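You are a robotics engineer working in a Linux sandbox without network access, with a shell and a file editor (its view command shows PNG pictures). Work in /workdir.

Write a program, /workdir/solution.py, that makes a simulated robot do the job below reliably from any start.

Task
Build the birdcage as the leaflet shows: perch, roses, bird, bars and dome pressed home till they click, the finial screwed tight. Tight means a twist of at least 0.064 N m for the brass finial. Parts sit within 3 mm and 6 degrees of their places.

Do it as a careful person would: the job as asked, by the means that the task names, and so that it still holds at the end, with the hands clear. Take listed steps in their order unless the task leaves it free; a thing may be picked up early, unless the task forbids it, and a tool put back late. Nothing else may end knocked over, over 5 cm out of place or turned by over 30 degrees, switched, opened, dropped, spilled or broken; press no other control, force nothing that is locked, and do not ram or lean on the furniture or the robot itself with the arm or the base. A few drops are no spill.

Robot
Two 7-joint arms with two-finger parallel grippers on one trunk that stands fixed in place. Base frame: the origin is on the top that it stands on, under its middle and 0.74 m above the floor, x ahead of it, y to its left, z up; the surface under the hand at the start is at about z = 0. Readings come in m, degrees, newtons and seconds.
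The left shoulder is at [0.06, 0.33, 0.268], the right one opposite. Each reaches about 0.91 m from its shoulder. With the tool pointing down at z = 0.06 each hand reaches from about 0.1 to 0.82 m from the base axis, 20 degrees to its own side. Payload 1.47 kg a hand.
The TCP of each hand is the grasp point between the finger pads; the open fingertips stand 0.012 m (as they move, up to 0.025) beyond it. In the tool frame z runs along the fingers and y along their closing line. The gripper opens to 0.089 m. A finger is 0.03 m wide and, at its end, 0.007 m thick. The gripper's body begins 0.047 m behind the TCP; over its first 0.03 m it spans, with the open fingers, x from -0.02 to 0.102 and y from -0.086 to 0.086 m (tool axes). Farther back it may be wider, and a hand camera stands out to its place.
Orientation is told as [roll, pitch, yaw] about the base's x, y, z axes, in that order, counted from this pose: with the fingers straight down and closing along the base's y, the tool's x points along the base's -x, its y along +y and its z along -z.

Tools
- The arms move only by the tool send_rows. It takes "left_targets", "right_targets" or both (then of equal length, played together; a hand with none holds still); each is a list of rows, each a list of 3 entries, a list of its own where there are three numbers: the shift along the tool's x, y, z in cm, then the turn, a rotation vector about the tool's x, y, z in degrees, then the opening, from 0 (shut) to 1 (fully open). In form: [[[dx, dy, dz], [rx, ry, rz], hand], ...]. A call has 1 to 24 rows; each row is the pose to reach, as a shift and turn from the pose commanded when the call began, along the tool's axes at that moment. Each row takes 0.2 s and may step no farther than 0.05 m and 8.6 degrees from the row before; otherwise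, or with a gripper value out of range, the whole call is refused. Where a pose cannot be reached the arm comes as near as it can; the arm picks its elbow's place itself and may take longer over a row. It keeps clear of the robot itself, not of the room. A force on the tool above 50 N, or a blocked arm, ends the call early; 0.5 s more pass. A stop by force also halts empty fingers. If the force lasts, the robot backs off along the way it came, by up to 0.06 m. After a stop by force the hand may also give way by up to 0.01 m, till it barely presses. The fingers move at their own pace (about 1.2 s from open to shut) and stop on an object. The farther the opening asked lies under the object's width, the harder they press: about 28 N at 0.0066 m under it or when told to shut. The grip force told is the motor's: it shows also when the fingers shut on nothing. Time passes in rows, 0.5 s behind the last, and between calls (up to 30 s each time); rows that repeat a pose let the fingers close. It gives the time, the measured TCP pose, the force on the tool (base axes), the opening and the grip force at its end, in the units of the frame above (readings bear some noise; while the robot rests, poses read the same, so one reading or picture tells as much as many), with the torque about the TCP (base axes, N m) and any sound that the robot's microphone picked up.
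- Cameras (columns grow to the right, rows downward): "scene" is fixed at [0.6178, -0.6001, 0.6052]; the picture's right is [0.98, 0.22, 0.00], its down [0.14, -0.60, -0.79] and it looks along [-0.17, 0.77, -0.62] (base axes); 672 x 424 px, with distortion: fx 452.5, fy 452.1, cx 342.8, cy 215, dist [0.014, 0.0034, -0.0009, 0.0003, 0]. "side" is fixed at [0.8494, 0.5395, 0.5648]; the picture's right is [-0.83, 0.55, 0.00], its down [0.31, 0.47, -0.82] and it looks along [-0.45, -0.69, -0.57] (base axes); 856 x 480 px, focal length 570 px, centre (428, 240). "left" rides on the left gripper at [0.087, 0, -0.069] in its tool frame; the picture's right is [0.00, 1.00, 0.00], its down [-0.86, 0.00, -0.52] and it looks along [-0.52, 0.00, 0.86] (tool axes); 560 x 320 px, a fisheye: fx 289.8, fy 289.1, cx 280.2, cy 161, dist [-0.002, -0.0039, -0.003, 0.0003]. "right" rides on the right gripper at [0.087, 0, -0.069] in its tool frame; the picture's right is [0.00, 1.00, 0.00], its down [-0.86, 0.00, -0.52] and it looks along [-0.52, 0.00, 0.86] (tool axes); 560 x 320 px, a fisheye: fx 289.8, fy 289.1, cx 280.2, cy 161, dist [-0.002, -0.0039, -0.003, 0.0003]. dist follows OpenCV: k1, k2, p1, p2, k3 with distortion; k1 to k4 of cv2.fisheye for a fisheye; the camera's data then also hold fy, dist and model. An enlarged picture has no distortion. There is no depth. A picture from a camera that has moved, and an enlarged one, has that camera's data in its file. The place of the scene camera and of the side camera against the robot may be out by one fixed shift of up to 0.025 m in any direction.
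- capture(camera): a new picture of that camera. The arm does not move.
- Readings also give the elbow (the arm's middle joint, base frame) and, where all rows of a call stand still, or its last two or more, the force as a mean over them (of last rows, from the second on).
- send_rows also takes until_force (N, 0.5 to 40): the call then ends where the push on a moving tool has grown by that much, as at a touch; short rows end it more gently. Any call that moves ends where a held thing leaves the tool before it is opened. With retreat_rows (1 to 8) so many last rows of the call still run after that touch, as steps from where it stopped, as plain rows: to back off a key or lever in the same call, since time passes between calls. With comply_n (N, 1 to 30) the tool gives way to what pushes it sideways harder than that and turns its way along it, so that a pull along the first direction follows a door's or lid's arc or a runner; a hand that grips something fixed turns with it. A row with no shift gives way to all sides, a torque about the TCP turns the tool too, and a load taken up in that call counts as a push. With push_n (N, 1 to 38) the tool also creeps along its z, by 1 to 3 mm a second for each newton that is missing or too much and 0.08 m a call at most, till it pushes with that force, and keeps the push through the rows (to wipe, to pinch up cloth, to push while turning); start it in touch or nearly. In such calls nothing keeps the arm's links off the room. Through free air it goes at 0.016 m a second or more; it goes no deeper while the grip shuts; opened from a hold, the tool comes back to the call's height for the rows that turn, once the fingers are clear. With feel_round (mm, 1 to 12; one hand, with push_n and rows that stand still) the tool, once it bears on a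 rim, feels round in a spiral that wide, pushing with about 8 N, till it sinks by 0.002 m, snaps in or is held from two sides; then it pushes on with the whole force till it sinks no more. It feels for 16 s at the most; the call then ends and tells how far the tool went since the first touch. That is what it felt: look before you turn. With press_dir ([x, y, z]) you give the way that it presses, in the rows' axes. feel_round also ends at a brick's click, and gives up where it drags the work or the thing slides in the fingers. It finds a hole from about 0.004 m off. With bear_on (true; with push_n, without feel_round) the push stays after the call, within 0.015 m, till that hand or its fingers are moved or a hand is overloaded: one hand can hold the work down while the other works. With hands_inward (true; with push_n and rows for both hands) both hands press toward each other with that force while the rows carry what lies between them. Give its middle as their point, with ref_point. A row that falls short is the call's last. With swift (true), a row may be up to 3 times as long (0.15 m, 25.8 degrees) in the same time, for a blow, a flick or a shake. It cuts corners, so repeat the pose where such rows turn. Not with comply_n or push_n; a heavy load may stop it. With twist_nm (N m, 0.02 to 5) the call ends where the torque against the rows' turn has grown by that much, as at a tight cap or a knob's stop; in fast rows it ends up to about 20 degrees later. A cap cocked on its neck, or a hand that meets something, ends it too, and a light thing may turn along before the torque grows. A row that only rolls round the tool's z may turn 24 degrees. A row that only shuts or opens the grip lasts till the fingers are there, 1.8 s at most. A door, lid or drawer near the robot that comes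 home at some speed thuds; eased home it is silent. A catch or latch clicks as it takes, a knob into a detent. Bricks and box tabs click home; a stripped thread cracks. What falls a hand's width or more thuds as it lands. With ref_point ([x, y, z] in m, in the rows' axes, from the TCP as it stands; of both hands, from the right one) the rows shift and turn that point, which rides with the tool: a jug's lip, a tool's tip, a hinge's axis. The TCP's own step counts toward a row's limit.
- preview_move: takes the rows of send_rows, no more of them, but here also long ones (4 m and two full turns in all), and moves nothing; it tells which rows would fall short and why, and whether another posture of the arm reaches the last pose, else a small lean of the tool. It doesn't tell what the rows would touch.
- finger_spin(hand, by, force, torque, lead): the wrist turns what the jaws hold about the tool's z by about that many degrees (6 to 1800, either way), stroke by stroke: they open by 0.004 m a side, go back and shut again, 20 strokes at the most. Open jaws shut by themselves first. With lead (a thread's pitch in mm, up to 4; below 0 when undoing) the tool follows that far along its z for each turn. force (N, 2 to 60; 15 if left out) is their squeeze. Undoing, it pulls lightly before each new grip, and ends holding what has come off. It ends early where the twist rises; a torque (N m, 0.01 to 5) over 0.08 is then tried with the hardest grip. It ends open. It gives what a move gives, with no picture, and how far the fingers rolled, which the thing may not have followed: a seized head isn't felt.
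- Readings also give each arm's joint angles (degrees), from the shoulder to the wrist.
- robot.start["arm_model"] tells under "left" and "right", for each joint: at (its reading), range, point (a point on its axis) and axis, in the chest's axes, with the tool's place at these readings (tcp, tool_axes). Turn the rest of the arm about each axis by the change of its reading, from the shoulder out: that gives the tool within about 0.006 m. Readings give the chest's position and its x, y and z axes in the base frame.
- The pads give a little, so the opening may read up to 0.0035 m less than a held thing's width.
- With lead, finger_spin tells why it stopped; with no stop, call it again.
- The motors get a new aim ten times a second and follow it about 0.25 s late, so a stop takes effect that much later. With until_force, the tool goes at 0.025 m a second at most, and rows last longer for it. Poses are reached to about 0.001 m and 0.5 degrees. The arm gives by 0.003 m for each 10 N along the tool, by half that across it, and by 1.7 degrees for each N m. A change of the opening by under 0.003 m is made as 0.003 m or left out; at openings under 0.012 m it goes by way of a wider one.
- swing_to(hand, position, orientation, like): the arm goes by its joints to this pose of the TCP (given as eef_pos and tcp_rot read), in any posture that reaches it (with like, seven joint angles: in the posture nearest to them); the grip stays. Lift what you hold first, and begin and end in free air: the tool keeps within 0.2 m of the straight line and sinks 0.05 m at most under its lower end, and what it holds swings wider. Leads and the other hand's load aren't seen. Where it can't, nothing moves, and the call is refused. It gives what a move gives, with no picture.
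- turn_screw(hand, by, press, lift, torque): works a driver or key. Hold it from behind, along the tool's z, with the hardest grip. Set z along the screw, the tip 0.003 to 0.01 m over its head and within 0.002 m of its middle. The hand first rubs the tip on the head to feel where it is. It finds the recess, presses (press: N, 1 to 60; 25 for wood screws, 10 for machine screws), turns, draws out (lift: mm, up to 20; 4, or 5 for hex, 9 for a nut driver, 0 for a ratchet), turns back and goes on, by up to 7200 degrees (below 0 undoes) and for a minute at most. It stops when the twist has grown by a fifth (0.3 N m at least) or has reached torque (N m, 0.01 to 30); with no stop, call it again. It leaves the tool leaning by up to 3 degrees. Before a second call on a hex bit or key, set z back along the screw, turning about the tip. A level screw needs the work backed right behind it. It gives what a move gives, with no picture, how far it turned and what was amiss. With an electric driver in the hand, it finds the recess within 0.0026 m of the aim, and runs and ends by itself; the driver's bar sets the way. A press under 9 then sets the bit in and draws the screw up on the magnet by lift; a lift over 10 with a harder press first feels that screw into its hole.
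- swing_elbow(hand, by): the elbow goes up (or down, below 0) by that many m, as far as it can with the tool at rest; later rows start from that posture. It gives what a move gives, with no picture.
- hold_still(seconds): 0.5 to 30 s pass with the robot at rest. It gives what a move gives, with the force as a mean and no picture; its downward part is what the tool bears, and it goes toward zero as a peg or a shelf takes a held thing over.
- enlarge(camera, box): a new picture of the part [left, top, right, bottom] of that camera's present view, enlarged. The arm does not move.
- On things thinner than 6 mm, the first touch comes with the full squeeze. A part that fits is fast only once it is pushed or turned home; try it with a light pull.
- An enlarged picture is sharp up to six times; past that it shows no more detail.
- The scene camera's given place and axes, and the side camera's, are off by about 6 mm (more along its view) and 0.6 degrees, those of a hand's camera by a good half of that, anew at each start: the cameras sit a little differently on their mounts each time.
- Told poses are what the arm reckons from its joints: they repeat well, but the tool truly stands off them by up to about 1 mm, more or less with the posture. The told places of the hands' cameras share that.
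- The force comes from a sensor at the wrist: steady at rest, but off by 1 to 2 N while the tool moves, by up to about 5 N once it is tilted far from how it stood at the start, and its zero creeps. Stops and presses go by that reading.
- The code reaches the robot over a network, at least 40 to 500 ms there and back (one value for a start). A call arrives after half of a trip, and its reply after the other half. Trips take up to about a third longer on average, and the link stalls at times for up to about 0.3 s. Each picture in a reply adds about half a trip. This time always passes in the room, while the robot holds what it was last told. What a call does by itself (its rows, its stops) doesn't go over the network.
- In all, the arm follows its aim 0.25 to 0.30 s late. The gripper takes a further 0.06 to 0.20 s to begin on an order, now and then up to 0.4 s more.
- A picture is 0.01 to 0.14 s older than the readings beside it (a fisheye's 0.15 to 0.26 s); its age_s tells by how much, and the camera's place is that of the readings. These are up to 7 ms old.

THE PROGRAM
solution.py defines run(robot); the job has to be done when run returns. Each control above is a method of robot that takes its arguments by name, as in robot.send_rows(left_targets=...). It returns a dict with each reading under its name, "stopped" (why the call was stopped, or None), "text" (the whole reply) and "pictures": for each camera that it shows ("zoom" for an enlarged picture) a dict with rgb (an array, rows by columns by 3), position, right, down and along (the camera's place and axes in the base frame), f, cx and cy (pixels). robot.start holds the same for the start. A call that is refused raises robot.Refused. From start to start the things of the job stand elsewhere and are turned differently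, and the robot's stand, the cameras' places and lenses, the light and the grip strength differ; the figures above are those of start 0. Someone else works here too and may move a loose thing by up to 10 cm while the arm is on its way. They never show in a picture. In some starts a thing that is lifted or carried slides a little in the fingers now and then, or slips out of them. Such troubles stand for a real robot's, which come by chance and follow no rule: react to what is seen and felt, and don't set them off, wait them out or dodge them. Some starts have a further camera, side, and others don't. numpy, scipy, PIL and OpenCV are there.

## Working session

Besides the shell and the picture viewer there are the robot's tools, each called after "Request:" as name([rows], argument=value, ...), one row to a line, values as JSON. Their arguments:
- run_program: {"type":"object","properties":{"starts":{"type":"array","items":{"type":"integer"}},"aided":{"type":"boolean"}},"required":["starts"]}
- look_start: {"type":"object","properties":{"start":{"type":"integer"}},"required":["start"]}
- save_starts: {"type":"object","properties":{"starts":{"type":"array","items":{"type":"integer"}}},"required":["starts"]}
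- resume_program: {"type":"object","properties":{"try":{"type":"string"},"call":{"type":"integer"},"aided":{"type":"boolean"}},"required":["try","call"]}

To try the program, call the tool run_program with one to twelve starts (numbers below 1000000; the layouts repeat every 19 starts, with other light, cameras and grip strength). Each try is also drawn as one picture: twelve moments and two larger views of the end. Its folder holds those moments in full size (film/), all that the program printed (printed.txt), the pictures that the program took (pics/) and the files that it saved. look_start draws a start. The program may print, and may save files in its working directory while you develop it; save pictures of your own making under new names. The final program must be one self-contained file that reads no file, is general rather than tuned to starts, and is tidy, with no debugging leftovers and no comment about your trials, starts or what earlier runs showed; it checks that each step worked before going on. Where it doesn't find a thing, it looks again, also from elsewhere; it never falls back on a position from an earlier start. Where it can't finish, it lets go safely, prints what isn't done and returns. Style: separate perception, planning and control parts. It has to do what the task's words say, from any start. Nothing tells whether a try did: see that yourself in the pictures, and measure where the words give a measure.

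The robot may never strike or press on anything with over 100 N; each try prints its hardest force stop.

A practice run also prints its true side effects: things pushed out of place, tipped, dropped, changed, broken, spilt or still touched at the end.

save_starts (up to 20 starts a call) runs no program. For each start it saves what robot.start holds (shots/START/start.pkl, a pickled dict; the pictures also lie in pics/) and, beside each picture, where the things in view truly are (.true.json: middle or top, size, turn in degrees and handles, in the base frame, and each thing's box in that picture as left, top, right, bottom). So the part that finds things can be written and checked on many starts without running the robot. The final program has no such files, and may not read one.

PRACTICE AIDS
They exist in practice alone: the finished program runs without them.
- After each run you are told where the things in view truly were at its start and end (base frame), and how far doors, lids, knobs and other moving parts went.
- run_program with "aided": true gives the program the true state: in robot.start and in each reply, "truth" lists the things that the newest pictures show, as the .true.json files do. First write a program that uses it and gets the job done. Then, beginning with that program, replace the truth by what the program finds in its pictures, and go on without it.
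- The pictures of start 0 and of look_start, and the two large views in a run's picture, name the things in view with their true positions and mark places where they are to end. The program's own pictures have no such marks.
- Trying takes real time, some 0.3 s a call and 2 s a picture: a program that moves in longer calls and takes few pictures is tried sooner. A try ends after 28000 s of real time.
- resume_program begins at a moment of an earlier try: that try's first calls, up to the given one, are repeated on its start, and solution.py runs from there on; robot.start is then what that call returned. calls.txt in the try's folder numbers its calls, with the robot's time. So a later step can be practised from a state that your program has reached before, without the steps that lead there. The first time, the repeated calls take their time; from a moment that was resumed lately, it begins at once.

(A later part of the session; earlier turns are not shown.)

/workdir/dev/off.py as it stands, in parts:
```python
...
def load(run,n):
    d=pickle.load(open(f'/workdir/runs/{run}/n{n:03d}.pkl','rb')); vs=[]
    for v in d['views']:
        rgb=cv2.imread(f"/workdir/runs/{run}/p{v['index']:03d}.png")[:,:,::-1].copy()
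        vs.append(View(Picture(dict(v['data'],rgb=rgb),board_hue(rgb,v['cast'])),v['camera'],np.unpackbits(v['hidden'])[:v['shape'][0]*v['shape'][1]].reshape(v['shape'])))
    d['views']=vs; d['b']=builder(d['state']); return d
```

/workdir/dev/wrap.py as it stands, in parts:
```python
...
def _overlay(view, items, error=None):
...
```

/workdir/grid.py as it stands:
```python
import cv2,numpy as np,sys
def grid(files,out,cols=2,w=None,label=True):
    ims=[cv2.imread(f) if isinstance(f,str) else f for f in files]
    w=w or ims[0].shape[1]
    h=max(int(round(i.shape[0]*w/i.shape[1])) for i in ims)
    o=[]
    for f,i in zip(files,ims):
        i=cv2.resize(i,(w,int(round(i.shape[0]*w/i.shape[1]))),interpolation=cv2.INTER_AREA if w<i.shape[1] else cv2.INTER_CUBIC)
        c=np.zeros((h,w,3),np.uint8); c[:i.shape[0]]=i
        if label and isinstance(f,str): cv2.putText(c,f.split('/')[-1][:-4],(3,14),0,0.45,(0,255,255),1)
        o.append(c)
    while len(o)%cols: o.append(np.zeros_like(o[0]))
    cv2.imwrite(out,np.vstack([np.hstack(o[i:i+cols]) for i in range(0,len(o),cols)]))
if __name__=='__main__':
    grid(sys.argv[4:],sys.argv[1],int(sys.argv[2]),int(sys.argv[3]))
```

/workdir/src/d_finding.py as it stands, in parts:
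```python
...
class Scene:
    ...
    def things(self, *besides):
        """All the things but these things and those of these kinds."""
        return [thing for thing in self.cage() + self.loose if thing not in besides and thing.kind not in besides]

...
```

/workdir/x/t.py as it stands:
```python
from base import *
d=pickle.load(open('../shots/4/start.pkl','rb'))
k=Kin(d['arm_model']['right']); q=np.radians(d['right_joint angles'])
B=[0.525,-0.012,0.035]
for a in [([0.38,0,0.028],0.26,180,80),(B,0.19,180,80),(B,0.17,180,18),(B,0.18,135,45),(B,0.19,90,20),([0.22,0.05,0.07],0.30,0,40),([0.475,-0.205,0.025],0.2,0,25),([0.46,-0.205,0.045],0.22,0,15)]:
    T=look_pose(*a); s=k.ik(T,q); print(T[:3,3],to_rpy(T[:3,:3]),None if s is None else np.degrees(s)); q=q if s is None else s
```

```bash
cd /workdir; cat build.py; cat dev/e3.py; cat dev/off.py; cat dev/ed.py; cat B L; for t in 24 34 36 37 25 31 30; do echo "== t$t"; cat dev/t$t.py; done; ls runs | tail -20; nproc; free -g
```

```text
"""build.py final | dev [stop=N] [resume=path] [exp=file]"""
import sys,glob,ast,base64
src=''.join(open(f).read() for f in sorted(glob.glob('/workdir/src/*.py')))
opt=dict(a.split('=') for a in sys.argv[2:])
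if sys.argv[1]=='final':
    drop=set()
    for n in ast.walk(ast.parse(src)):
        if isinstance(n,ast.Expr) and isinstance(n.value,ast.Call) and getattr(n.value.func,'id','')=='note': drop|=set(range(n.lineno,n.end_lineno+1))
    src=''.join(l for i,l in enumerate(src.splitlines(True),1) if i not in drop)
else:
    res=base64.b64encode(open(opt['resume'],'rb').read()).decode() if 'resume' in opt else None
    src+=f"\n\nSTOP_AT={opt.get('stop',99)}\nRESUME={res!r}\n"+open('/workdir/dev/wrap.py').read()
    if 'exp' in opt: src+='\n'+open(opt['exp']).read()
compile(src,'solution.py','exec')
open('/workdir/solution.py','w').write(src)
print(len(src.splitlines()),'lines')
# random drops for testing the recovery
DROP = dict(perch=0.0, rose=0.0, bird=0.0, bar=0.6, ring=0.0, dome=0.0, finial=0.0)
def experiment(b):
    rng = np.random.default_rng(int(abs(_D['start']['left_eef_pos'][0]) * 1e6 + abs(_D['start']['right_eef_pos'][1]) * 1e7) + _D['calls'])
    plan, swing = {}, Hand.swing
    def dropping(hand, tool, joints):
        if not hand.load or np.abs(twist_to(hand.aim, tool)).max() < 1e-6:
            return swing(hand, tool, joints)
        step, name = len(b.scene.built), hand.load.kind.name
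        if step not in plan:
            plan[step] = int(rng.integers(0, 2 if name in ('ring', 'dome') else 5)) if rng.random() < DROP[name] else -1
        plan[step] -= 1
        if plan[step] != -1:
            return swing(hand, tool, joints)
        way = tool[:3, 3] - hand.aim[:3, 3]
        share = rng.uniform(0.3, 1)
        room = b.plan.room_for(hand)
        if np.linalg.norm(way) > 0.05 and all(b.plan.gap_at(hand, shifted(hand.aim, way * s), room) > 0.01 for s in np.linspace(0, share, 12)):
            count = int(np.linalg.norm(way) * share / 0.02) + 1
            rows = [[(100 * (way * share * (i + 1) / count) @ hand.aim[:3, :3]).tolist(), [0, 0, 0],
                     float((hand.asked if i < count - 2 else hand.opening + 0.012) / FULL_OPENING)] for i in range(count)]
            hand.link.call('send_rows', **{f'{hand.name}_targets': rows})
            hand.aim = hand.pose
        else:
            swing(hand, tool, joints)
        note('DROP', name, carry(hand.pose, hand.load.middle), hand.pose[:3, 2])
        hand.leave(6 * MM, 0)
        raise Loss(f'the {name} was dropped on purpose')
    Hand.swing = dropping
    b.build()
"""offline: rebuild a Builder from a state or note dump"""
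exec(open("/workdir/dev/lib.py").read())
STOP_AT=99; RESUME=None; _p=print
exec(open('/workdir/dev/wrap.py').read()); print=_p
class Fake:
    Refused=Exception
    def __init__(s,start): s.start=start
def builder(st):
    if isinstance(st,str): st=pickle.load(open(st if st[0]=='/' else '/workdir/runs/'+st,'rb'))
    st=st.get('state',st); b=Builder(Fake(st['start'])); from_state(b,st); return b
def load(run,n):
    d=pickle.load(open(f'/workdir/runs/{run}/n{n:03d}.pkl','rb')); vs=[]
    for v in d['views']:
        rgb=cv2.imread(f"/workdir/runs/{run}/p{v['index']:03d}.png")[:,:,::-1].copy()
        vs.append(View(Picture(dict(v['data'],rgb=rgb),board_hue(rgb,v['cast'])),v['camera'],np.unpackbits(v['hidden'])[:v['shape'][0]*v['shape'][1]].reshape(v['shape'])))
    d['views']=vs; d['b']=builder(d['state']); return d
import glob
def sub(key, old, new, count=1):
    path=glob.glob(f'/workdir/src/{key}_*.py')[0] if len(key)==1 else key
    s=open(path).read()
    assert old in s, (path, old)
    open(path,'w').write(s.replace(old,new,count))
def cut(key, start, end, new):
    """replace from start (inclusive) to end (exclusive; None = end of file)"""
    path=glob.glob(f'/workdir/src/{key}_*.py')[0] if len(key)==1 else key
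    s=open(path).read()
    i=s.index(start); j=s.index(end,i+1) if end else len(s)
    open(path,'w').write(s[:i]+new+s[j:])
#!/bin/bash
# B run from to: brief log
W=${W:-120} ./L $1 ${2:-0} ${3:-99999} | grep -v ' press \| step \|calibrate\|ready\|snap\|pressed True\|tighten\|stroke\|thud\|on purpose' | awk '{$2="";$3="";print}' | tr -s ' '
#!/bin/bash
# L run [from-call] [to-call] : log without routes and survey lists
awk -v a=${2:-0} -v b=${3:-99999} '$1+0>=a && $1+0<=b && $0 !~ /^        / && $4!="route" && $0 !~ /changed by as much/' /workdir/runs/$1/log.txt | tr -s ' ' | cut -c1-${W:-170}
== t24
"""survey regression: t24.py RUN... compares with shots truth"""
exec(open("/workdir/dev/off.py").read())
import json,re
NAMES={'ring':ring,'perch':perch,'bluebird':bird,'rose':rose,'bar':bar,'dome':dome,'finial':finial}
def truth(start):
    out={}
    for f in glob.glob(f'/workdir/shots/{start%19}/pics/*.true.json')+glob.glob(f'/workdir/shots/{start%19}/*.true.json'):
        j=json.load(open(f))
        for t in (j if isinstance(j,list) else j.get('things',[])):
            k=NAMES.get(t['name'].split()[-1])
            if k: out[(k.name,tuple(t['centre']))]=(k,np.array(t['centre']))
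    return list(out.values())
def first_survey(run): return int(re.search(r'survey \[(\d+)\]',open(f'/workdir/runs/{run}/log.txt').read()).group(1))
if __name__=='__main__':
  for run in sys.argv[1:]:
    run=os.path.basename(run.rstrip('/'))
    d=load(run,first_survey(run)); s=d['b'].scene; views=d['views']; t0=time.time()
    vars(s).pop('table_edge',None); s.table=TABLE
    views=[replace(v,hidden=cv2.dilate(v.hidden,np.ones((1,1) if int(run[:3])>26 else (25,25) if v.picture.fisheye is not None else (71,71)))) for v in views]
    s.read_fixtures(views); s.read_things(views,{k:k.count for k,_ in STEPS},Thing(*STEPS[len(s.built)]))
    tr=truth(int(run.split('start')[1])); out=[]; used=set(); worst={}
    for k,c in tr:
        m=min(s.of_kind(k),key=lambda t:np.linalg.norm(t.middle-c),default=None)
        e=np.linalg.norm(m.middle-c) if m else 9
        if e>0.008: out.append(f'MISS {k.name} {c} {e:.3f}')
        else: used.add(m); worst[k.name]=min(worst.get(k.name,1),round(float(m.score),2))
    out+=[f'FALSE {t.kind.name} {t.middle.round(3)} {t.score:.2f}' for t in s.loose if t not in used and t.kind is not stand]
    print(run,f'{time.time()-t0:.0f}s',len(tr),'stands',len(s.of_kind(stand)),' '.join(f'{k}:{v}' for k,v in sorted(worst.items())),out)
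== t34
"""t34.py RUN:n .. : replay a survey's read_things and list the loose parts"""
exec(open("/workdir/dev/off.py").read())
for a in sys.argv[1:]:
    run,n,*kinds=a.split(':'); d=load(run,int(n)); b=d['b']; s=b.scene
    placed=[t.kind for t in s.built+[h.load for h in b.hands if h.load]]
    s.read_things(d['views'],{k:k.count-placed.count(k) for k,_ in STEPS},Thing(*STEPS[len(s.built)]))
    print(a,'stands',len(s.of_kind(stand)))
    for t in s.loose:
        if t.kind.name in kinds or not kinds and t.kind is not stand: print('   ',t.kind.name,f'{t.score:.2f}',(t.middle/MM).round(1),t.place[:3,2].round(2))
== t36
"""t36.py RUN:n:kind : trace the candidates of one kind in a survey"""
exec(open("/workdir/dev/off.py").read())
for a in sys.argv[1:]:
    run,n,k=a.split(':'); d=load(run,int(n)); b=d['b']; s=b.scene; kind=KINDS[k]
    bf=Scene.best_fit
    def best_fit(self,kk,places,views,others):
        r=bf(self,kk,places,views,others)
        if kk is kind: print('   ',len(places),(carry(places[0],kk.shape.middle)/MM).round(),places[0][:3,2].round(2),'->',f'{r.score:.2f}',(r.middle/MM).round(1),r.place[:3,2].round(2))
        return r
    Scene.best_fit=best_fit
    placed=[t.kind for t in s.built+[h.load for h in b.hands if h.load]]
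    print(a); s.read_things(d['views'],{k:k.count-placed.count(k) for k,_ in STEPS},Thing(*STEPS[len(s.built)])); Scene.best_fit=bf
== t37
"""t37.py RUN:n:x,y,z[:size] .. : crops of survey views round a point with the things found -> v/a.png"""
exec(open("/workdir/dev/off.py").read())
rows=[]; S=330
for a in sys.argv[1:]:
    run,n,p,*sz=a.split(':'); d=load(run,int(n)); p=np.array(eval(p)); sz=float(sz[0]) if sz else 0.09; s=d['b'].scene
    vs=sharpest(d['views'],np.array([p,p+0.03,p-0.03])); vs.sort(key=lambda v:v.pixel_size(p)); ims=[]
    for v in vs[:2]:
        c=v.project(p)[0]; h=sz/v.pixel_size(p); 
        M=np.array([[S/2/h,0,S/2-c[0]*S/2/h],[0,S/2/h,S/2-c[1]*S/2/h]])
        ims+=[cv2.warpAffine(_overlay(v,[(t.kind.shape,t.place) for t in s.loose if t.kind is not stand]),M,(S,S))]
    ims+=[ims[0]*0]*(2-len(ims)); rows.append(np.hstack(ims))
rows+=[rows[0]*0]*(len(rows)%2)
cv2.imwrite('/workdir/v/a.png',np.vstack([np.hstack(rows[i:i+2]) for i in range(0,len(rows),2)]))
== t25
exec(open("/workdir/dev/off.py").read())
b=builder(sys.argv[1]); kind,seat=STEPS[len(b.scene.built)]; print(kind.name)
seq=b.plan.sequel(kind,b.scene.plinth.place@seat)
for t in b.scene.of_kind(kind):
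    t0=time.time(); c,p=b.plan.picking(t,seq); print(t.middle.round(4),t.place[:3,2].round(2),c,p and (p.hand.name,p.grasp.rough or GRASPS[kind].index(p.grasp),p.grasp.width,p.grasp.fits,p.tool[:3,2].round(2),p.tool[:3,0].round(2),p.opening,Room(b.scene,[t]).gripper_gap(p.tool,p.opening)),time.time()-t0)
== t31
"""graspability Monte Carlo: t31.py STATE kind n"""
exec(open("/workdir/dev/off.py").read())
b=builder(sys.argv[1]); s=b.scene; kind=KINDS[sys.argv[2]]; N=int(sys.argv[3]); rng=np.random.default_rng(1)
s.loose.remove(s.of_kind(kind)[0]); room=Room(s); flat=cKDTree(room.cloud[room.cloud[:,2]<0.045][:,:2])
def at(att,xy): return shifted(att,(*xy,s.surface(xy)))
def ok(att,xy):
    c=carry(at(att,xy),kind.shape.cloud)
    return flat.query(c[:,:2])[0].min()>1.5*MM and np.linalg.norm(xy-s.plinth.place[:2,3])>0.06 and room.height(c)>-MM and xy[0]<0.61
atts=[a for a in attitudes(kind) if not (a[2,2]>0.999 and kind in (bird,rose))]
res=[]; t0=time.time()
while len(res)<N:
    att=atts[rng.integers(len(atts))] if kind is not rose or rng.random()<0.6 else atts[-1]; xy=np.array([0.46,0])+rng.normal(size=2)*(0.06,0.09)
    if not ok(att,xy): continue
    d=heading(rng.uniform(0,360))[:2]*MM*2
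    for _ in range(int(rng.exponential(40))):
        if not ok(att,xy+d): break
        xy=xy+d
    t=Thing(kind,at(att,xy)); s.loose.append(t)
    c,p=b.plan.picking(t,lambda h,g:0); s.loose.remove(t)
    res.append(c)
    if c>75: print(t.middle.round(3),t.place[:3,2].round(2),round(c,1),flush=True)
print(kind.name,'no way',np.mean(np.isinf(res)),'tight',np.mean(np.array(res)>75),'rough',np.mean(np.array(res)>42),'time',time.time()-t0)
== t30
exec(open("/workdir/dev/off.py").read())
ims=[]
for a in sys.argv[1:]:
    run,n=a.split(':'); d=load(run,int(n)); s=d['b'].scene
    t=min(s.loose,key=lambda t:np.abs(t.place-d['place']).max())
    vs=[s.screened(v,t.middle,s.things(t)) for v in d['views'][-3:]]
    print(a,t.kind.name,t.middle,[(o.kind.name,o.middle.round(3),round(o.score,2)) for o in s.things(t) if np.linalg.norm(o.middle-t.middle)<0.06])
    if len(vs)>1: print(s.refit(t,d['views']))
    else: print(s.find_again(t,d['views'][0]))
    print(t.middle,t.place[:3,2].round(2),t.score)
    for v in vs:
        im=_overlay(v,[(t.kind.shape,t.place)]); m=t.kind is rose and rose_marks(v,t.middle)
        if m: cv2.polylines(im,[np.int32(m[2])],True,(0,255,255)); cv2.circle(im,tuple(map(int,m[1])),4,(0,0,255),-1)
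        ims.append(cv2.resize(im,(280,280),interpolation=cv2.INTER_AREA))
ims+=[ims[0]*0]*(-len(ims)%5)
cv2.imwrite('/workdir/v/a.png',np.vstack([np.hstack(ims[i:i+5]) for i in range(0,len(ims),5)]))
028_start46
028_start47
028_start49
028_start51
029_start52
029_start53
029_start54
029_start55
029_start56
029_start58
029_start63
029_start68
030_start57
030_start59
030_start60
030_start62
030_start65
030_start66
030_start77
030_start82
2
               total        used        free      shared  buff/cache   available
Mem:               3           0           3           0           0           3
Swap:              0           0           0
```

```bash
cd /workdir; cat dev/wrap.py; cat dev/lib.py; ./B 030_start77 1500 1800
```

```text
# ---------------------------------------------------------------- development wrapper
import base64, pickle, time, traceback, os
np.set_printoptions(precision=4, suppress=True, linewidth=200)
KINDS = {k.name: k for k in (plinth, ring, dome, bird, rose, finial, perch, bar, stand)}
_D = dict(calls=0, t=0.0, log=None, n=0, rec=[], truth={}, pics=0)


class _Stop(Exception):
    pass


def _thing(t): return t and (t.kind.name, t.place, t.score)
def _unthing(t): return t and Thing(KINDS[t[0]], t[1], t[2])


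def to_state(b):
    s = b.scene
    sc = {k: v for k, v in vars(s).items() if k not in ('loose', 'plinth', 'built')}
    hands = []
    for h in b.hands:
        d = {k: v for k, v in vars(h).items() if k not in ('link', 'arm', 'lens', 'load', 'held_by')}
        lens = h.lens and {k: getattr(h.lens, k) for k in ('size', 'focal', 'centre', 'fisheye')}
        hands.append((d, lens, _thing(h.load), h.load and vars(h.held_by)))
    return dict(scene=sc, loose=[_thing(t) for t in s.loose], plinth=_thing(s.plinth), built=[_thing(t) for t in s.built],
                hands=hands, start={k: v for k, v in _D['start'].items() if k not in ('pictures', 'truth')},
                readings={k: v for k, v in b.link.readings.items() if k not in ('pictures', 'truth')}, call=_D['calls'])


def from_state(b, st):
    s = b.scene
    vars(s).update(st['scene'])
    s.loose, s.plinth, s.built = [_unthing(t) for t in st['loose']], _unthing(st['plinth']), [_unthing(t) for t in st['built']]
    for h, (d, lens, load, held) in zip(b.hands, st['hands']):
        vars(h).update(d)
        if lens:
            h.lens = Picture.__new__(Picture); vars(h.lens).update(lens)
        h.load, h.held_by = _unthing(load), held and Grasp(**held)
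    b.link.readings = st['readings']


def _overlay(view, items, error=None):
    v = view if error is None else replace(view, camera=view.camera @ error)
    im = (255 * (v.picture.rgb[:, :, ::-1] / 255.) ** 0.7).astype(np.uint8).copy()
    im[v.hidden > 0] = im[v.hidden > 0] // 2 + np.uint8([60, 0, 0])
    for sh, pl in items:
        if v.picture.contains(v.project(carry(pl, sh.cloud))).any():
            for u in joined(outline(sh, pl, v))[1][::2]:
                cv2.circle(im, tuple(np.round(u * 16).astype(int)), 8, (0, 255, 0), -1, cv2.LINE_AA, 4)
    return im


def _packed(v):
    p = v.picture
    return dict(index=p.index, camera=v.camera, hidden=np.packbits(v.hidden > 0), shape=v.hidden.shape, cast=p.cast, data=p.data)


_picture_init = Picture.__init__


def _picture(self, data, cast):
    _picture_init(self, data, cast)
    self.rgb, self.index, self.cast = data['rgb'], data.get('index'), cast
    self.data = {k: v for k, v in data.items() if k != 'rgb'}


Picture.__init__ = _picture


def note(*a, views=None, shape=None, place=None, error=None, scene=None, builder=None, **extra):
    if _D['log'] is None:
        return
    tag = ''
    if views is not None:
        _D['n'] += 1
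        tag = f" [{_D['n']:03d}]"
        items = [(t.kind.shape, t.place) for t in scene.things()] if scene else [(shape, place)]
        ims = [_overlay(v, items, error) for v in (views[::3] if scene else views[-4:])]
        top = max(im.shape[0] for im in ims)
        ims = [cv2.copyMakeBorder(im, 0, top - im.shape[0], 0, 0, cv2.BORDER_CONSTANT) for im in ims]
        cv2.imwrite(f"n{_D['n']:03d}_{a[0]}.jpg", np.vstack([np.hstack(ims[:3]), np.hstack(ims[3:])]) if len(ims) == 6 else np.hstack(ims))
        pickle.dump(dict(views=[_packed(v) for v in views], place=place, error=error, text=a, truth=dict(_D['truth']),
                         state=to_state(_D['builder'])), open(f"n{_D['n']:03d}.pkl", 'wb'))
    text = ' '.join(f'{x:.4g}' if isinstance(x, float) else str(np.round(x, 2) if isinstance(x, np.ndarray) and np.abs(x).max() > 1.01 else x) for x in a)
    print(f"{_D['calls']:4d} {_D['t']:6.1f} {time.process_time():5.0f} {text}{tag}", file=_D['log'], flush=True)
    if scene:
        for t in scene.things():
            print('       ', t.kind.name, f'{t.score:.2f}', (t.middle / MM).round(1), t.place[:3, 2].round(2), file=_D['log'], flush=True)
    if builder:
        pickle.dump(to_state(builder), open(f"state_{_D['calls']:04d}.pkl", 'wb'))
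        if len(builder.scene.built) >= STOP_AT and builder.scene.known:
            raise _Stop


class _Robot:
    def __init__(self, robot, start):
        self._robot, self.start, self.Refused = robot, start, robot.Refused

    def __getattr__(self, name):
        def call(**k):
            _D['calls'] += 1
            r = getattr(self._robot, name)(**k)
            _D['t'] = r.get('time_s', _D['t'])
            for p in r.get('pictures', {}).values():
                _D['pics'] += 1
                p['index'] = _D['pics']
                cv2.imwrite(f"p{_D['pics']:03d}.png", p['rgb'][:, :, ::-1])
            if r.get('truth'):
                _D['truth'] = {i: t for i, t in enumerate(r['truth'])}
            heard = [l for l in r['text'].splitlines() if l.startswith('heard')]
            if heard or r.get('stopped') or name == 'finger_spin':
                note('   ', name, r.get('stopped'), heard, r['text'] if name == 'finger_spin' else '')
            return r
        return call


_print = print


def print(*a, **k):
    _print(*a, **k)
    if 'file' not in k:
        note('PRINT', *a)


def run(robot):
    _D['log'] = open('log.txt', 'w')
    state = RESUME and pickle.loads(base64.b64decode(RESUME))
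    _D['start'] = state['start'] if state else robot.start
    _D['calls'] = state['call'] if state else 0
    b = _D['builder'] = Builder(_Robot(robot, _D['start']))
    if state:
        from_state(b, state)
    try:
        if 'experiment' in globals():
            experiment(b)
        else:
            b.build()
    except _Stop:
        pass
    except Exception:
        print(traceback.format_exc()[-1500:])
    print('built', len(b.scene.built), 'time', round(_D['t']), 'cpu', round(time.process_time()))
import pickle,glob,sys,time
sys.path.insert(0,'/workdir')
from grid import grid
import os
def note(*a,**k): pass
for _f in sorted(glob.glob('/workdir/src/*.py')):
    if os.path.basename(_f)[0]<=os.environ.get('UPTO','z'): exec(compile(open(_f).read(),_f,'exec'))
np.set_printoptions(precision=4,suppress=True,linewidth=170)
CAM0=pose(np.array([[0,1,0],[-0.856,0,-0.517],[-0.517,0,0.856]]).T,[0.087,0,-0.068]); CAM0[:3,:3]=Rotation.from_matrix(CAM0[:3,:3]).as_matrix()
def tool_of(st,h): return pose(Rotation.from_euler('xyz',st[h+'_tcp_rot'],degrees=True).as_matrix()@FINGERS_DOWN,st[h+'_eef_pos'])
class Rec:
    def __init__(s,run):
        s.run=run; s.d={t[0]:t for t in pickle.load(open(f'/workdir/runs/{run}/rec.pkl','rb'))}; s.eye={'left':CAM0,'right':CAM0}
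    def load(s):
        e=pickle.load(open('/workdir/dev/eyes.pkl','rb'))[s.run]; s.eye,s.plinth=e; return s
    def bgr(s,tag): return cv2.imread(f'/workdir/runs/{s.run}/{tag}.png')
    def tool(s,tag,h=None): return tool_of(s.d[tag][2],h or s.d[tag][4])
    def truth(s,name,tag=None):
        out={}
        for t in ([s.d[tag]] if tag else s.d.values()):
            for x in t[3]:
                if name in x['name']: out[tuple(x['centre'])]=x
        return list(out.values())
    def view(s,tag):
        _,p,st,tr,h=s.d[tag]; p=dict(p); p['rgb']=s.bgr(tag)[:,:,::-1].copy(); pic=Picture(p,board_hue(s.bgr(f'sv_{h}1' if f'sv_{h}1' in s.d else f'cal_{h}1')[:,:,::-1])); pic.bgr=s.bgr(tag)
        v=View(pic,tool_of(st,h)@s.eye[h],np.zeros(pic.bgr.shape[:2],np.uint8))
        return v.behind(gripper_solids(st[h+'_grip_width'])[:8],tool_of(st,h))
    def calibrate(s,verbose=False):
        for h in('left','right'):
            vs=[s.view(f'cal_{h}{i}') for i in range(3)]
            f=fit(PLINTH,pose(position=[0.38,0,0.028]),vs,spread((5,5,0.05),(0.2,0.2,3)),reach=0.012,camera_leeway=spread(4,0.5))
            s.eye[h]=CAM0@f.camera_error; s.plinth=f.place
            if verbose: print(s.run,h,round(f.score,2),f.place[:3,3],np.degrees(turn_vector(f.place[:3,:3])).round(2),(f.camera_error[:3,3]*1000).round(2),np.degrees(turn_vector(f.camera_error[:3,:3])).round(2))
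        return s
def bright(im,g=0.7): return (255*(im/255.)**g).astype(np.uint8)
def overlay(view,items,im=None,col=(0,255,0),k=1):
    im=bright(view.picture.bgr) if im is None else im
    im=im.copy(); im[view.hidden>0]=im[view.hidden>0]//2+np.uint8([60,0,0])
    if k!=1: im=cv2.resize(im,None,fx=k,fy=k,interpolation=cv2.INTER_CUBIC)
    for sh,pl in items:
        for u in joined(outline(sh,pl,view))[1]: cv2.circle(im,tuple(np.round(((u+0.5)*k-0.5)*16).astype(int)),12,col,-1,cv2.LINE_AA,4)
    return im
def ortho(view,O,U,V,ur,vr,s=20,step=2):
    """mm ranges; s px per mm"""
    us=np.arange(ur[0],ur[1],1/s); vs=np.arange(vr[1],vr[0],-1/s); uu,vv=np.meshgrid(us,vs)
    q=view.project(O+uu.reshape(-1,1)*MM*U+vv.reshape(-1,1)*MM*V).reshape(*uu.shape,2)
    im=bright(sampled(view.picture.bgr,q),0.6); ov=im.copy()
    for u in np.arange(np.ceil(ur[0]/step)*step,ur[1],step):
        x=int((u-ur[0])*s); cv2.line(ov,(x,0),(x,9999),(255,255,0) if round(u)%10 else (0,0,255),1)
    for v in np.arange(np.ceil(vr[0]/step)*step,vr[1],step):
        y=int((vr[1]-v)*s); cv2.line(ov,(0,y),(9999,y),(255,255,0) if round(v)%10 else (0,0,255),1)
    im=cv2.addWeighted(im,0.8,ov,0.2,0)
    for u in np.arange(np.ceil(ur[0]/10)*10,ur[1],10): cv2.putText(im,f'{u:.0f}',(int((u-ur[0])*s),12),0,0.4,(0,255,255),1)
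    for v in np.arange(np.ceil(vr[0]/10)*10,vr[1],10): cv2.putText(im,f'{v:.0f}',(0,int((vr[1]-v)*s)),0,0.4,(0,255,255),1)
    return im
def lying(shape,c,hd,tilt,roll=0):
    R=turn(Z,hd)@turn(Y,tilt)@turn(Z,roll); return pose(R,np.array(c)-R@shape.middle)
def flat(v,P,ur,vr,s,U=None):
    O=P[:3,3]; z=P[:3,2]; U=unit(np.cross(z,v.camera[:3,3]-O)) if U is None else U; return ortho(v,O,U,z,ur,vr,s)
1508 survey [116]
1513 inspect bar True 0.6882 [0.4803 0.0221 0.017 ] [0.01 0.9999 0.0008] [117]
1513 pick left 3 False [0.4813 0.0201 0.0381] [-0.0499 0.0013 -0.9988] 0.011
1518 inspect bar True 0.6882 [0.4803 0.0224 0.0166] [0.0137 0.9999 0.0086] [118]
1518 pick left 7 False [0.4815 0.0322 0.0378] [-0.0498 0.0093 -0.9987] 0.011
1524 inspect bar True 0.6882 [0.4808 0.0221 0.0169] [0.0122 0.9999 0.0013] [119]
1528 grasp 0 0.0056 27.3 [0.7 0.7 0.1]
1537 handover 0.7386772 [ 0.6278 -0.1968 0.6747 0.4545 -0.5847 -0.12 ] [120]
1541 grasp 0 0.012 27.9 [-0.7 0.1 -0.2]
1555 gauge bar 0.7626778 [ 1.25 -0.36 0.16 0.2 0.08 0.27] [ 0.0127 0.0089 0.0118 -0. 0.0001 -0. ] [121]
1564 sight 0.99215436 [ 0.741 -0.3594 -0.2399 0.0318 0.0024 0.4413] [122]
1566 peck [0. 0. 0.] 6.619 [ 0.3 0.2 -0.3] [ 0.09 -0.35 3.38]
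1586 inspect bar True 0.8466 [ 0.3928 -0.0696 0.0187] [-0.9183 -0.3938 0.0409] [123]
1586 pick right True False [ 0.4518 -0.0556 0.0382] [-0. -0. -1.] 0.027
1591 inspect bar True 0.8466 [ 0.3931 -0.0696 0.0169] [-0.9178 -0.397 0.0115] [124]
1595 grasp 0 0 21.1 [ 0.4 0.2 -0.4]
1596 PRINT The fingers did not close on the bar.
1603 inspect bar True 0.2906 [ 0.4077 -0.0566 0.0178] [ 0.9637 0.2664 -0.0175] [125]
1603 pick right True False [ 0.4626 -0.0415 0.0375] [ 0. 0. -1.] 0.024
1608 inspect bar True 0.2906 [ 0.4027 -0.0573 0.0175] [ 0.9644 0.2643 -0.0116] [126]
1612 grasp 0 0 23 [0.2 0. 0.1]
1613 PRINT The fingers did not close on the bar.
1648 survey [127]
1654 inspect bar True 0.8565 [ 0.3789 -0.065 0.0166] [-0.9634 -0.2679 0.0073] [128]
1654 pick right True False [ 0.3303 -0.0899 0.0416] [ 0. 0.7071 -0.7071] 0.031
1660 inspect bar True 0.8565 [ 0.3791 -0.0648 0.0169] [-0.9639 -0.2656 0.0185] [129]
1664 grasp 0 0 20.7 [-0.1 0.3 -0.1]
1665 PRINT The fingers did not close on the bar.
1672 inspect bar True 0.4175 [ 0.3592 -0.0671 0.0171] [-0.9885 -0.1511 -0.0035] [130]
1672 pick left True False [ 0.3068 -0.0855 0.0416] [ 0.183 0.683 -0.7071] 0.031
1678 inspect bar True 0.4175 [ 0.3601 -0.0721 0.021 ] [-0.9811 -0.1759 -0.0811] [131]
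1678 pick right True False [ 0.4251 -0.0769 0.0422] [-0.3536 0.3536 -0.866 ] 0.027
1684 inspect bar True 0.4175 [ 0.3612 -0.0709 0.0253] [-0.9723 -0.1587 -0.1713] [132]
1684 pick right 5 False [ 0.3748 -0.084 0.0424] [ 0.0037 0.723 -0.6909] 0.014
1688 inspect bar True 0.4175 [ 0.3657 -0.0738 0.025 ] [-0.9735 -0.1591 -0.1641] [133]
1692 grasp 0 0 22.6 [-0.2 0.2 -0.3]
1693 PRINT The fingers did not close on the bar.
1728 survey [134]
1732 inspect bar False 0.4308 [ 0.3722 -0.0695 0.0259] [-0.9731 -0.1388 -0.1838] [135]
1732 PRINT The bar is not where it was seen.
1764 survey [136]
1768 inspect bar True 0.5344 [ 0.3781 -0.0678 0.0256] [-0.9695 -0.1695 -0.177 ] [137]
1768 pick right 9 False [ 0.4014 -0.079 0.0445] [-0.0006 0.724 -0.6898] 0.014
1774 inspect bar False 0.5344 [ 0.3781 -0.0678 0.0256] [-0.9695 -0.1695 -0.177 ] [138]
1774 PRINT The bar is not where it was seen.
```

```bash
cd /workdir; ./B 030_start59 700 1000; ls runs/030_start59 | head -20; head -c 1500 runs/030_start59/calls.txt
```

```text
703 sight 0.97962403 [ 0.0666 -0.2269 -0.1968 -0.0082 0.0112 0.0053] [053]
705 peck [0. 0. 0.] 6.99 [-0.4 0. 0.3] [0.44 0.13 3.01]
726 inspect bar True 0.6778 [ 0.3448 -0.2598 0.0753] [ 0.016 -0.0001 0.9999] [054]
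726 pick right 1 True [ 0.3458 -0.2598 0.1362] [-0.016 0.0001 -0.9999] 0.024
730 inspect bar True 0.6778 [ 0.3447 -0.2598 0.0756] [ 0.0149 -0.0014 0.9999] [055]
734 grasp 0 0.012 27.9 [-0.1 0.4 0.1]
745 DROP bar [0.47 0.057 0.14 ] [ 0.0032 0.4231 -0.9061]
779 survey [056]
783 inspect bar True 0.4142 [0.4299 0.0092 0.0332] [-0.9744 -0.219 -0.0506] [057]
783 pick right 9 False [ 0.4559 -0.0005 0.0492] [-0.1223 0.7052 -0.6984] 0.011
789 inspect bar False 0.4142 [0.4299 0.0092 0.0332] [-0.9744 -0.219 -0.0506] [058]
789 PRINT The bar is not where it was seen.
822 survey [059]
826 inspect bar True 0.4975 [0.3991 0.0821 0.0174] [-0.8743 0.4854 0.0074] [060]
826 pick right True False [0.362 0.1026 0.0417] [ 0.2241 -0.1294 -0.9659] 0.024
831 inspect bar True 0.4975 [0.3992 0.0819 0.0177] [-0.8744 0.485 0.0126] [061]
835 grasp 0 0.0115 27.7 [-0.5 0.5 -0.2]
847 inspect bar True 0.7273 [0.3458 0.215 0.0755] [-0.002 -0.0007 1. ] [062]
847 pick left 1 True [0.3457 0.215 0.1364] [ 0.002 0.0007 -1. ] 0.024
851 inspect bar True 0.7273 [0.3452 0.215 0.0761] [-0.0002 -0.0006 1. ] [063]
855 grasp 0 0.0115 28.1 [0.1 0.1 0. ]
868 gauge bar 0.7529619 [-0.2956 0.4181 -0.2487 -0.3523 0.0087 -0.3143] [-0.0077 0.0053 0.013 -0. -0. -0. ]
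876 sight 0.21120307 [-8.94 -2.69 0.46 0.02 -0. 0.02] [065]
876 PRINT The cage is not where it was seen.
914 survey [066]
918 inspect bar True 0.7959 [ 0.4203 -0.0986 0.0171] [ 0.9995 -0.0307 0.0045] [067]
918 pick right 2 False [ 0.4182 -0.0985 0.0382] [ 0.0045 -0.0017 -1. ] 0.018
922 inspect bar True 0.7959 [ 0.4202 -0.0983 0.0165] [ 0.9995 -0.0299 0.0085] [068]
926 grasp 0 0.0056 26.1 [-0.5 0.6 0.1]
935 handover 0.07293228 [ 3.65 0.49 -3.17 -0.06 -4. 0.55] [069]
935 PRINT The bar is not to be made out in the fingers.
975 survey [070]
979 inspect bar True 0.798 [ 0.4157 -0.1047 0.018 ] [ 0.6525 0.7575 -0.0191] [071]
979 pick right 2 False [ 0.4152 -0.1064 0.0392] [-0.0411 0.0103 -0.9991] 0.018
983 inspect bar True 0.798 [ 0.416 -0.1051 0.0164] [0.6447 0.7643 0.0106] [072]
987 grasp 0 0.0056 27.4 [-0.8 0.5 0. ]
996 handover 0.7287573 [ 0.8146 -0.1239 0.3628 0.9208 -0.2254 0.0919] [073]
1000 grasp 0 0.012 27.8 [ 0.7 -0.3 0.1]
calls.txt
film
film.png
log.txt
n001.pkl
n001_calibrate.jpg
n002.pkl
n002_calibrate.jpg
n003.pkl
n003_survey.jpg
n004.pkl
n004_inspect.jpg
n005.pkl
n005_inspect.jpg
n006.pkl
n006_handover.jpg
n007.pkl
n007_gauge.jpg
n008.pkl
n008_sight.jpg
1 2.6 s swing_to
2 4.6 s swing_to
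3 5.8 s hold_still
4 5.9 s capture
5 6.3 s enlarge
6 6.6 s enlarge
7 8.4 s swing_to
8 9.6 s hold_still
9 9.7 s capture
10 10.0 s enlarge
11 10.3 s enlarge
12 12.4 s swing_to
13 13.6 s hold_still
14 13.7 s capture
15 14.0 s enlarge
16 14.2 s enlarge
17 17.0 s swing_to
18 19.1 s swing_to
19 20.2 s hold_still
20 20.4 s capture
21 20.6 s enlarge
22 20.9 s enlarge
23 22.6 s swing_to
24 23.8 s hold_still
25 23.9 s capture
26 24.2 s enlarge
27 24.4 s enlarge
28 25.9 s swing_to
29 27.1 s hold_still
30 27.2 s capture
31 27.4 s enlarge
32 27.7 s enlarge
33 31.6 s swing_to
34 33.9 s send_rows
35 35.0 s hold_still
36 35.2 s enlarge
37 38.2 s swing_to
38 39.4 s hold_still
39 39.6 s enlarge
40 42.6 s swing_to
41 43.8 s hold_still
42 43.9 s enlarge
43 45.6 s send_rows
44 50.1 s swing_to
45 51.9 s swing_to
46 54.2 s send_rows
47 55.4 s hold_still
48 55.6 s enlarge
49 58.6 s swing_to
50 59.7 s hold_still
51 59.9 s enlarge
52 62.9 s swing_to
53 64.1 s hold_still
54 64.2 s enlarge
55 65.8 s send_rows
56 90.2 s send_rows
57 94.5 s swing_to
58 99.3 s swing_to
59 100.5 s hold_still
60 100.6 s enlarge
61 106.2 s send_rows
62 111.3 s swing_to
63 112.4 s hold_still
64 112.5 s enlarge
65 113.7 s send_rows
66 116.4 s send_rows
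67 118.2 s send_rows
68 119.7 s send_rows
69 121.4 s send_rows
70 124.2 s send_rows
71 127.8 s swing_to
72 130.5 s swing_to
73 131.6 s hold_still
74 131.8 s enlarge
75 133.0 s hold_still
76 133.2 s enlarge
77 134.3 s send_rows
78 137.0 s send_row
```

```bash
cd /workdir; python3 dev/t37.py 030_start59:56:0.40,0.02,0.02:0.13 030_start59:59:0.40,0.02,0.02:0.13 030_start59:66:0.40,0.02,0.02:0.13 030_start77:116:0.40,-0.02,0.02:0.13 030_start77:127:0.40,-0.02,0.02:0.13 030_start77:134:0.40,-0.02,0.02:0.13; grep -A3 'survey \[056\|survey \[059\|survey \[066' runs/030_start59/log.txt | grep 'survey\|plinth';  grep -A3 'survey \[' runs/030_start77/log.txt | grep 'survey\|plinth'
```

```text
 779 1211.1   116 survey [056]
        plinth 0.83 [376.4   2.1  19.5] [-0. -0.  1.]
 822 1266.7   126 survey [059]
        plinth 0.50 [415.7  17.   19.5] [-0.  0.  1.]
 914 1416.5   143 survey [066]
        plinth 0.62 [389.9  17.5  19.5] [-0. -0.  1.]
  55   81.1    23 survey [003]
        plinth 0.37 [379.9  -0.3  19.5] [-0.  0.  1.]
 275  507.2    53 survey [021]
        plinth 0.90 [379.5   0.2  19.5] [-0.  0.  1.]
 326  601.0    68 survey [024]
        plinth 0.74 [379.4   1.   19.5] [-0.  0.  1.]
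 377  693.4    84 survey [027]
        plinth 0.89 [379.6  -0.1  19.5] [-0.  0.  1.]
 428  787.2    99 survey [030]
        plinth 0.90 [379.9  -0.4  19.5] [-0. -0.  1.]
 479  879.1   113 survey [033]
        plinth 0.76 [380.9  -1.6  19.5] [-0. -0.  1.]
 530  969.2   128 survey [036]
        plinth 0.90 [379.8  -0.5  19.5] [-0. -0.  1.]
 581 1061.6   143 survey [039]
        plinth 0.90 [379.3   0.7  19.5] [-0.  0.  1.]
 632 1160.7   156 survey [042]
        plinth 0.75 [379.5   0.9  19.5] [-0.  0.  1.]
 860 1576.6   176 survey [058]
        plinth 0.85 [379.3   0.6  19.5] [-0. -0.  1.]
 962 1759.9   191 survey [065]
        plinth 0.90 [379.3   0.6  19.5] [-0. -0.  1.]
1072 1962.6   207 survey [073]
        plinth 0.73 [378.9   1.7  19.5] [0. 0. 1.]
1165 2126.6   223 survey [080]
        plinth 0.84 [379.2   0.1  19.5] [-0. -0.  1.]
1323 2420.1   245 survey [094]
        plinth 0.66 [368.3  -5.2  19.5] [-0.  0.  1.]
1428 2602.6   269 survey [107]
        plinth 0.88 [367.7  -3.9  19.5] [-0.  0.  1.]
1508 2731.7   284 survey [116]
        plinth 0.91 [368.5  -5.3  19.5] [-0.  0.  1.]
1648 2986.9   301 survey [127]
        plinth 0.69 [366.    0.5  19.5] [-0. -0.  1.]
1728 3136.4   322 survey [134]
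        plinth 0.76 [363.2   0.9  19.5] [-0.  0.  1.]
1764 3184.4   329 survey [136]
        plinth 0.83 [364.3  -1.5  19.5] [-0. -0.  1.]
1807 3249.0   341 survey [139]
        plinth 0.54 [367.7 -15.8  19.5] [0. 0. 1.]
1953 3524.5   360 survey [156]
        plinth 0.68 [369.3  -3.4  19.5] [-0.  0.  1.]
```

View /workdir/v/a.png

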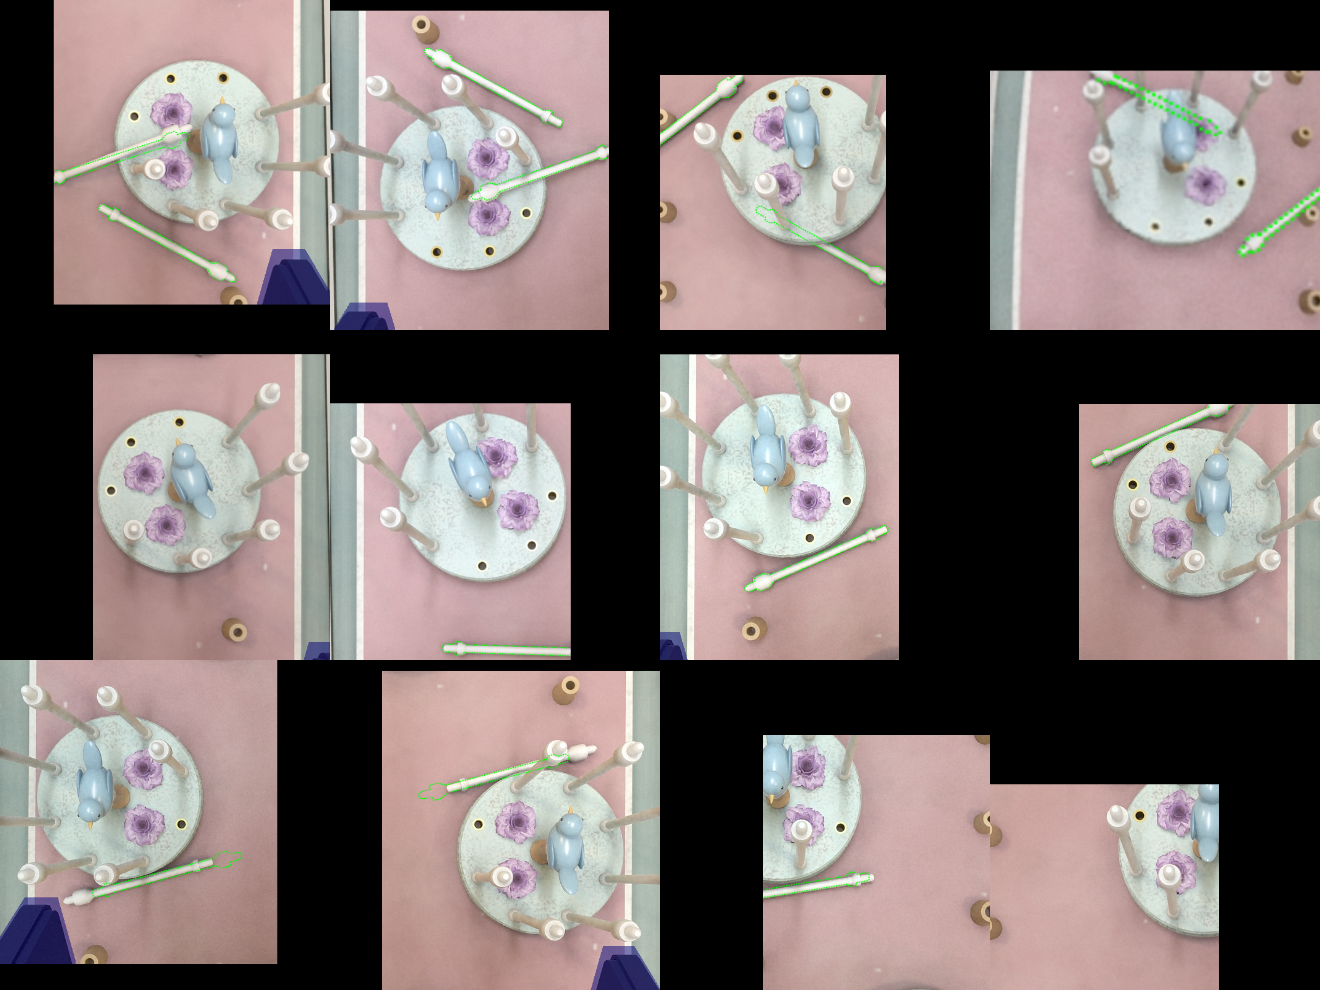

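```bash
cd /workdir; ./B 030_start77 1160 1330; grep -n 'route' runs/030_start59/log.txt | awk '$2>=779 && $2<=800' | cut -c1-220; sed -n 779,800p runs/030_start59/calls.txt; cat > dev/t38.py <<'E'
exec(open("/workdir/dev/off.py").read())
ims=[]
for a in sys.argv[1:]:
    run,n=a.split(':'); d=load(run,int(n)); s=d['b'].scene
    for v in d['views'][-2:]:
        im=_overlay(v,[(t.kind.shape,t.place) for t in s.things()])
        ims.append(cv2.resize(im,(440,440),interpolation=cv2.INTER_AREA))
ims+=[ims[0]*0]*(-len(ims)%3)
cv2.imwrite('/workdir/v/a.png',np.vstack([np.hstack(ims[i:i+3]) for i in range(0,len(ims),3)]))
E
python3 dev/t38.py 030_start59:57 030_start59:58
```

```text
1165 survey [080]
1170 inspect bar True 0.7481 [ 0.4513 -0.0022 0.0173] [-0.7254 -0.6883 -0.0039] [081]
1170 pick left True False [0.4925 0.0372 0.0377] [-0. -0. -1.] 0.022
1175 inspect bar True 0.7481 [ 0.4493 -0.0023 0.0191] [-0.722 -0.6905 -0.0438] [082]
1179 grasp 0 0.0115 28.2 [0. 1.1 0.1]
1189 inspect bar True 0.8169 [0.5067 0.2803 0.0176] [-0.9999 -0.0049 -0.0122] [083]
1189 pick left 3 False [0.5084 0.2803 0.0388] [ 0.0122 0.0003 -0.9999] 0.018
1193 inspect bar True 0.8169 [0.5073 0.2803 0.0166] [-0.9999 -0.0101 0.0083] [084]
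1197 grasp 0 0.0056 27 [0. 0.6 0.1]
1207 handover 0.711939 [ 0.65 0.034 -0.8705 0.0508 0.1258 0.1312] [085]
1211 grasp 0 0.012 27.4 [ 0. 0.4 -0.1]
1225 gauge bar 0.7115422 [ 0.5595 0.0757 -0.0012 -0.0956 0.3498 -0.3239] [ 0.0084 0.013 0.0257 -0.0001 0. 0.
1232 sight 0.98815006 [ 0.2552 0.4531 -0.3466 -0.0057 0.0462 -0.07 ] [087]
1234 peck [0. 0. 0.] 6.323 [-0.2 0. 0.2] [ 0.08 -0.17 3.68]
1258 inspect bar True 0.6952 [ 0.4605 -0.0017 0.0183] [ 0.44 -0.8976 -0.0276] [088]
1258 pick right True False [ 0.495 -0.0465 0.0376] [ 0. 0. -1.] 0.031
1264 inspect bar True 0.6952 [ 0.4608 -0.0007 0.0166] [ 0.4248 -0.9052 0.0124] [089]
1268 send_rows stopped in row 1 (right hand): the held thing left the tool; the commanded pose is now the mea
1268 grasp 0 0 22.7 [0. 0.1 0.2]
1269 PRINT The fingers did not close on the bar.
1276 inspect bar True 0.2788 [ 0.4611 -0.0226 0.0184] [ 0.5216 -0.8527 -0.0294] [090]
1276 pick right 6 False [ 0.4674 -0.0312 0.0393] [-0.0517 0.0028 -0.9987] 0.018
1282 inspect bar True 0.2788 [ 0.4591 -0.0186 0.0168] [ 0.5084 -0.861 0.0164] [091]
1282 pick right True False [ 0.4697 -0.0367 0.0373] [-0. -0. -1.] 0.011
1286 inspect bar True 0.2788 [ 0.4571 -0.015 0.0166] [ 0.5093 -0.8605 0.0123] [092]
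1286 pick right True False [ 0.48 -0.0537 0.0375] [-0. -0. -1.] 0.024
1290 inspect bar True 0.2788 [ 0.4559 -0.0131 0.0176] [ 0.5094 -0.8604 -0.0131] [093]
1290 PRINT There is no room to take the bar.
1323 survey [094]
1327 inspect bar True 0.6017 [ 0.4484 -0.0011 0.0192] [ 0.5096 -0.8592 -0.0448] [095]
1327 pick right True False [ 0.4774 -0.0501 0.0375] [-0. -0. -1.] 0.02
582: 780 1221.3   117 route right [ 0.4636 -0.0587  0.2767] [0.4373 0.0141 0.1471] [0.4373 0.0141 0.1471] [ 58.  13. -17. 115.   5.  52.  99.]
585: 784 1230.3   118 route right [0.4373 0.0141 0.1921] [ 0.4614 -0.0322  0.2156] [ 0.4614 -0.0322  0.0806] [ 51.   3. -31. 125.  57.  59. -28.]
589: 789 1238.6   118 route right [ 0.4614 -0.0322  0.0806] [ 0.42 -0.42  0.3 ] [ 0.42 -0.42  0.3 ] [ 37. -29. -41. 125. -19.  79. -56.]
590: 790 1241.8   118 route left [0.42 0.42 0.3 ] [0.38   0.48   0.2642] [0.38   0.48   0.2642] [  41.  -34.  -69.  123.   -2.   83. -110.]
591: 795 1245.0   118 route left [0.38   0.48   0.2642] [0.38   0.3    0.2642] [0.38   0.3    0.2642] [ 39. -41. -45. 141.   4.  69. -90.]
592: 800 1248.4   119 route left [0.38   0.3    0.2642] [0.38   0.15   0.2642] [0.38   0.15   0.2642] [ 50. -34. -32. 145.  14.  55. -76.]
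779 1211.8 s enlarge
780 1221.3 s send_rows
781 1225.9 s swing_to
782 1227.0 s hold_still
783 1227.2 s enlarge
784 1230.3 s send_rows
785 1232.1 s send_rows
786 1235.5 s swing_to
787 1237.4 s send_rows
788 1238.6 s hold_still
789 1238.7 s enlarge
790 1241.8 s swing_to
791 1243.8 s swing_to
792 1245.0 s hold_still
793 1245.1 s capture
794 1245.4 s enlarge
795 1245.6 s enlarge
796 1247.2 s swing_to
797 1248.4 s hold_still
798 1248.5 s capture
799 1248.8 s enlarge
800 1249.0 s enlarge
```

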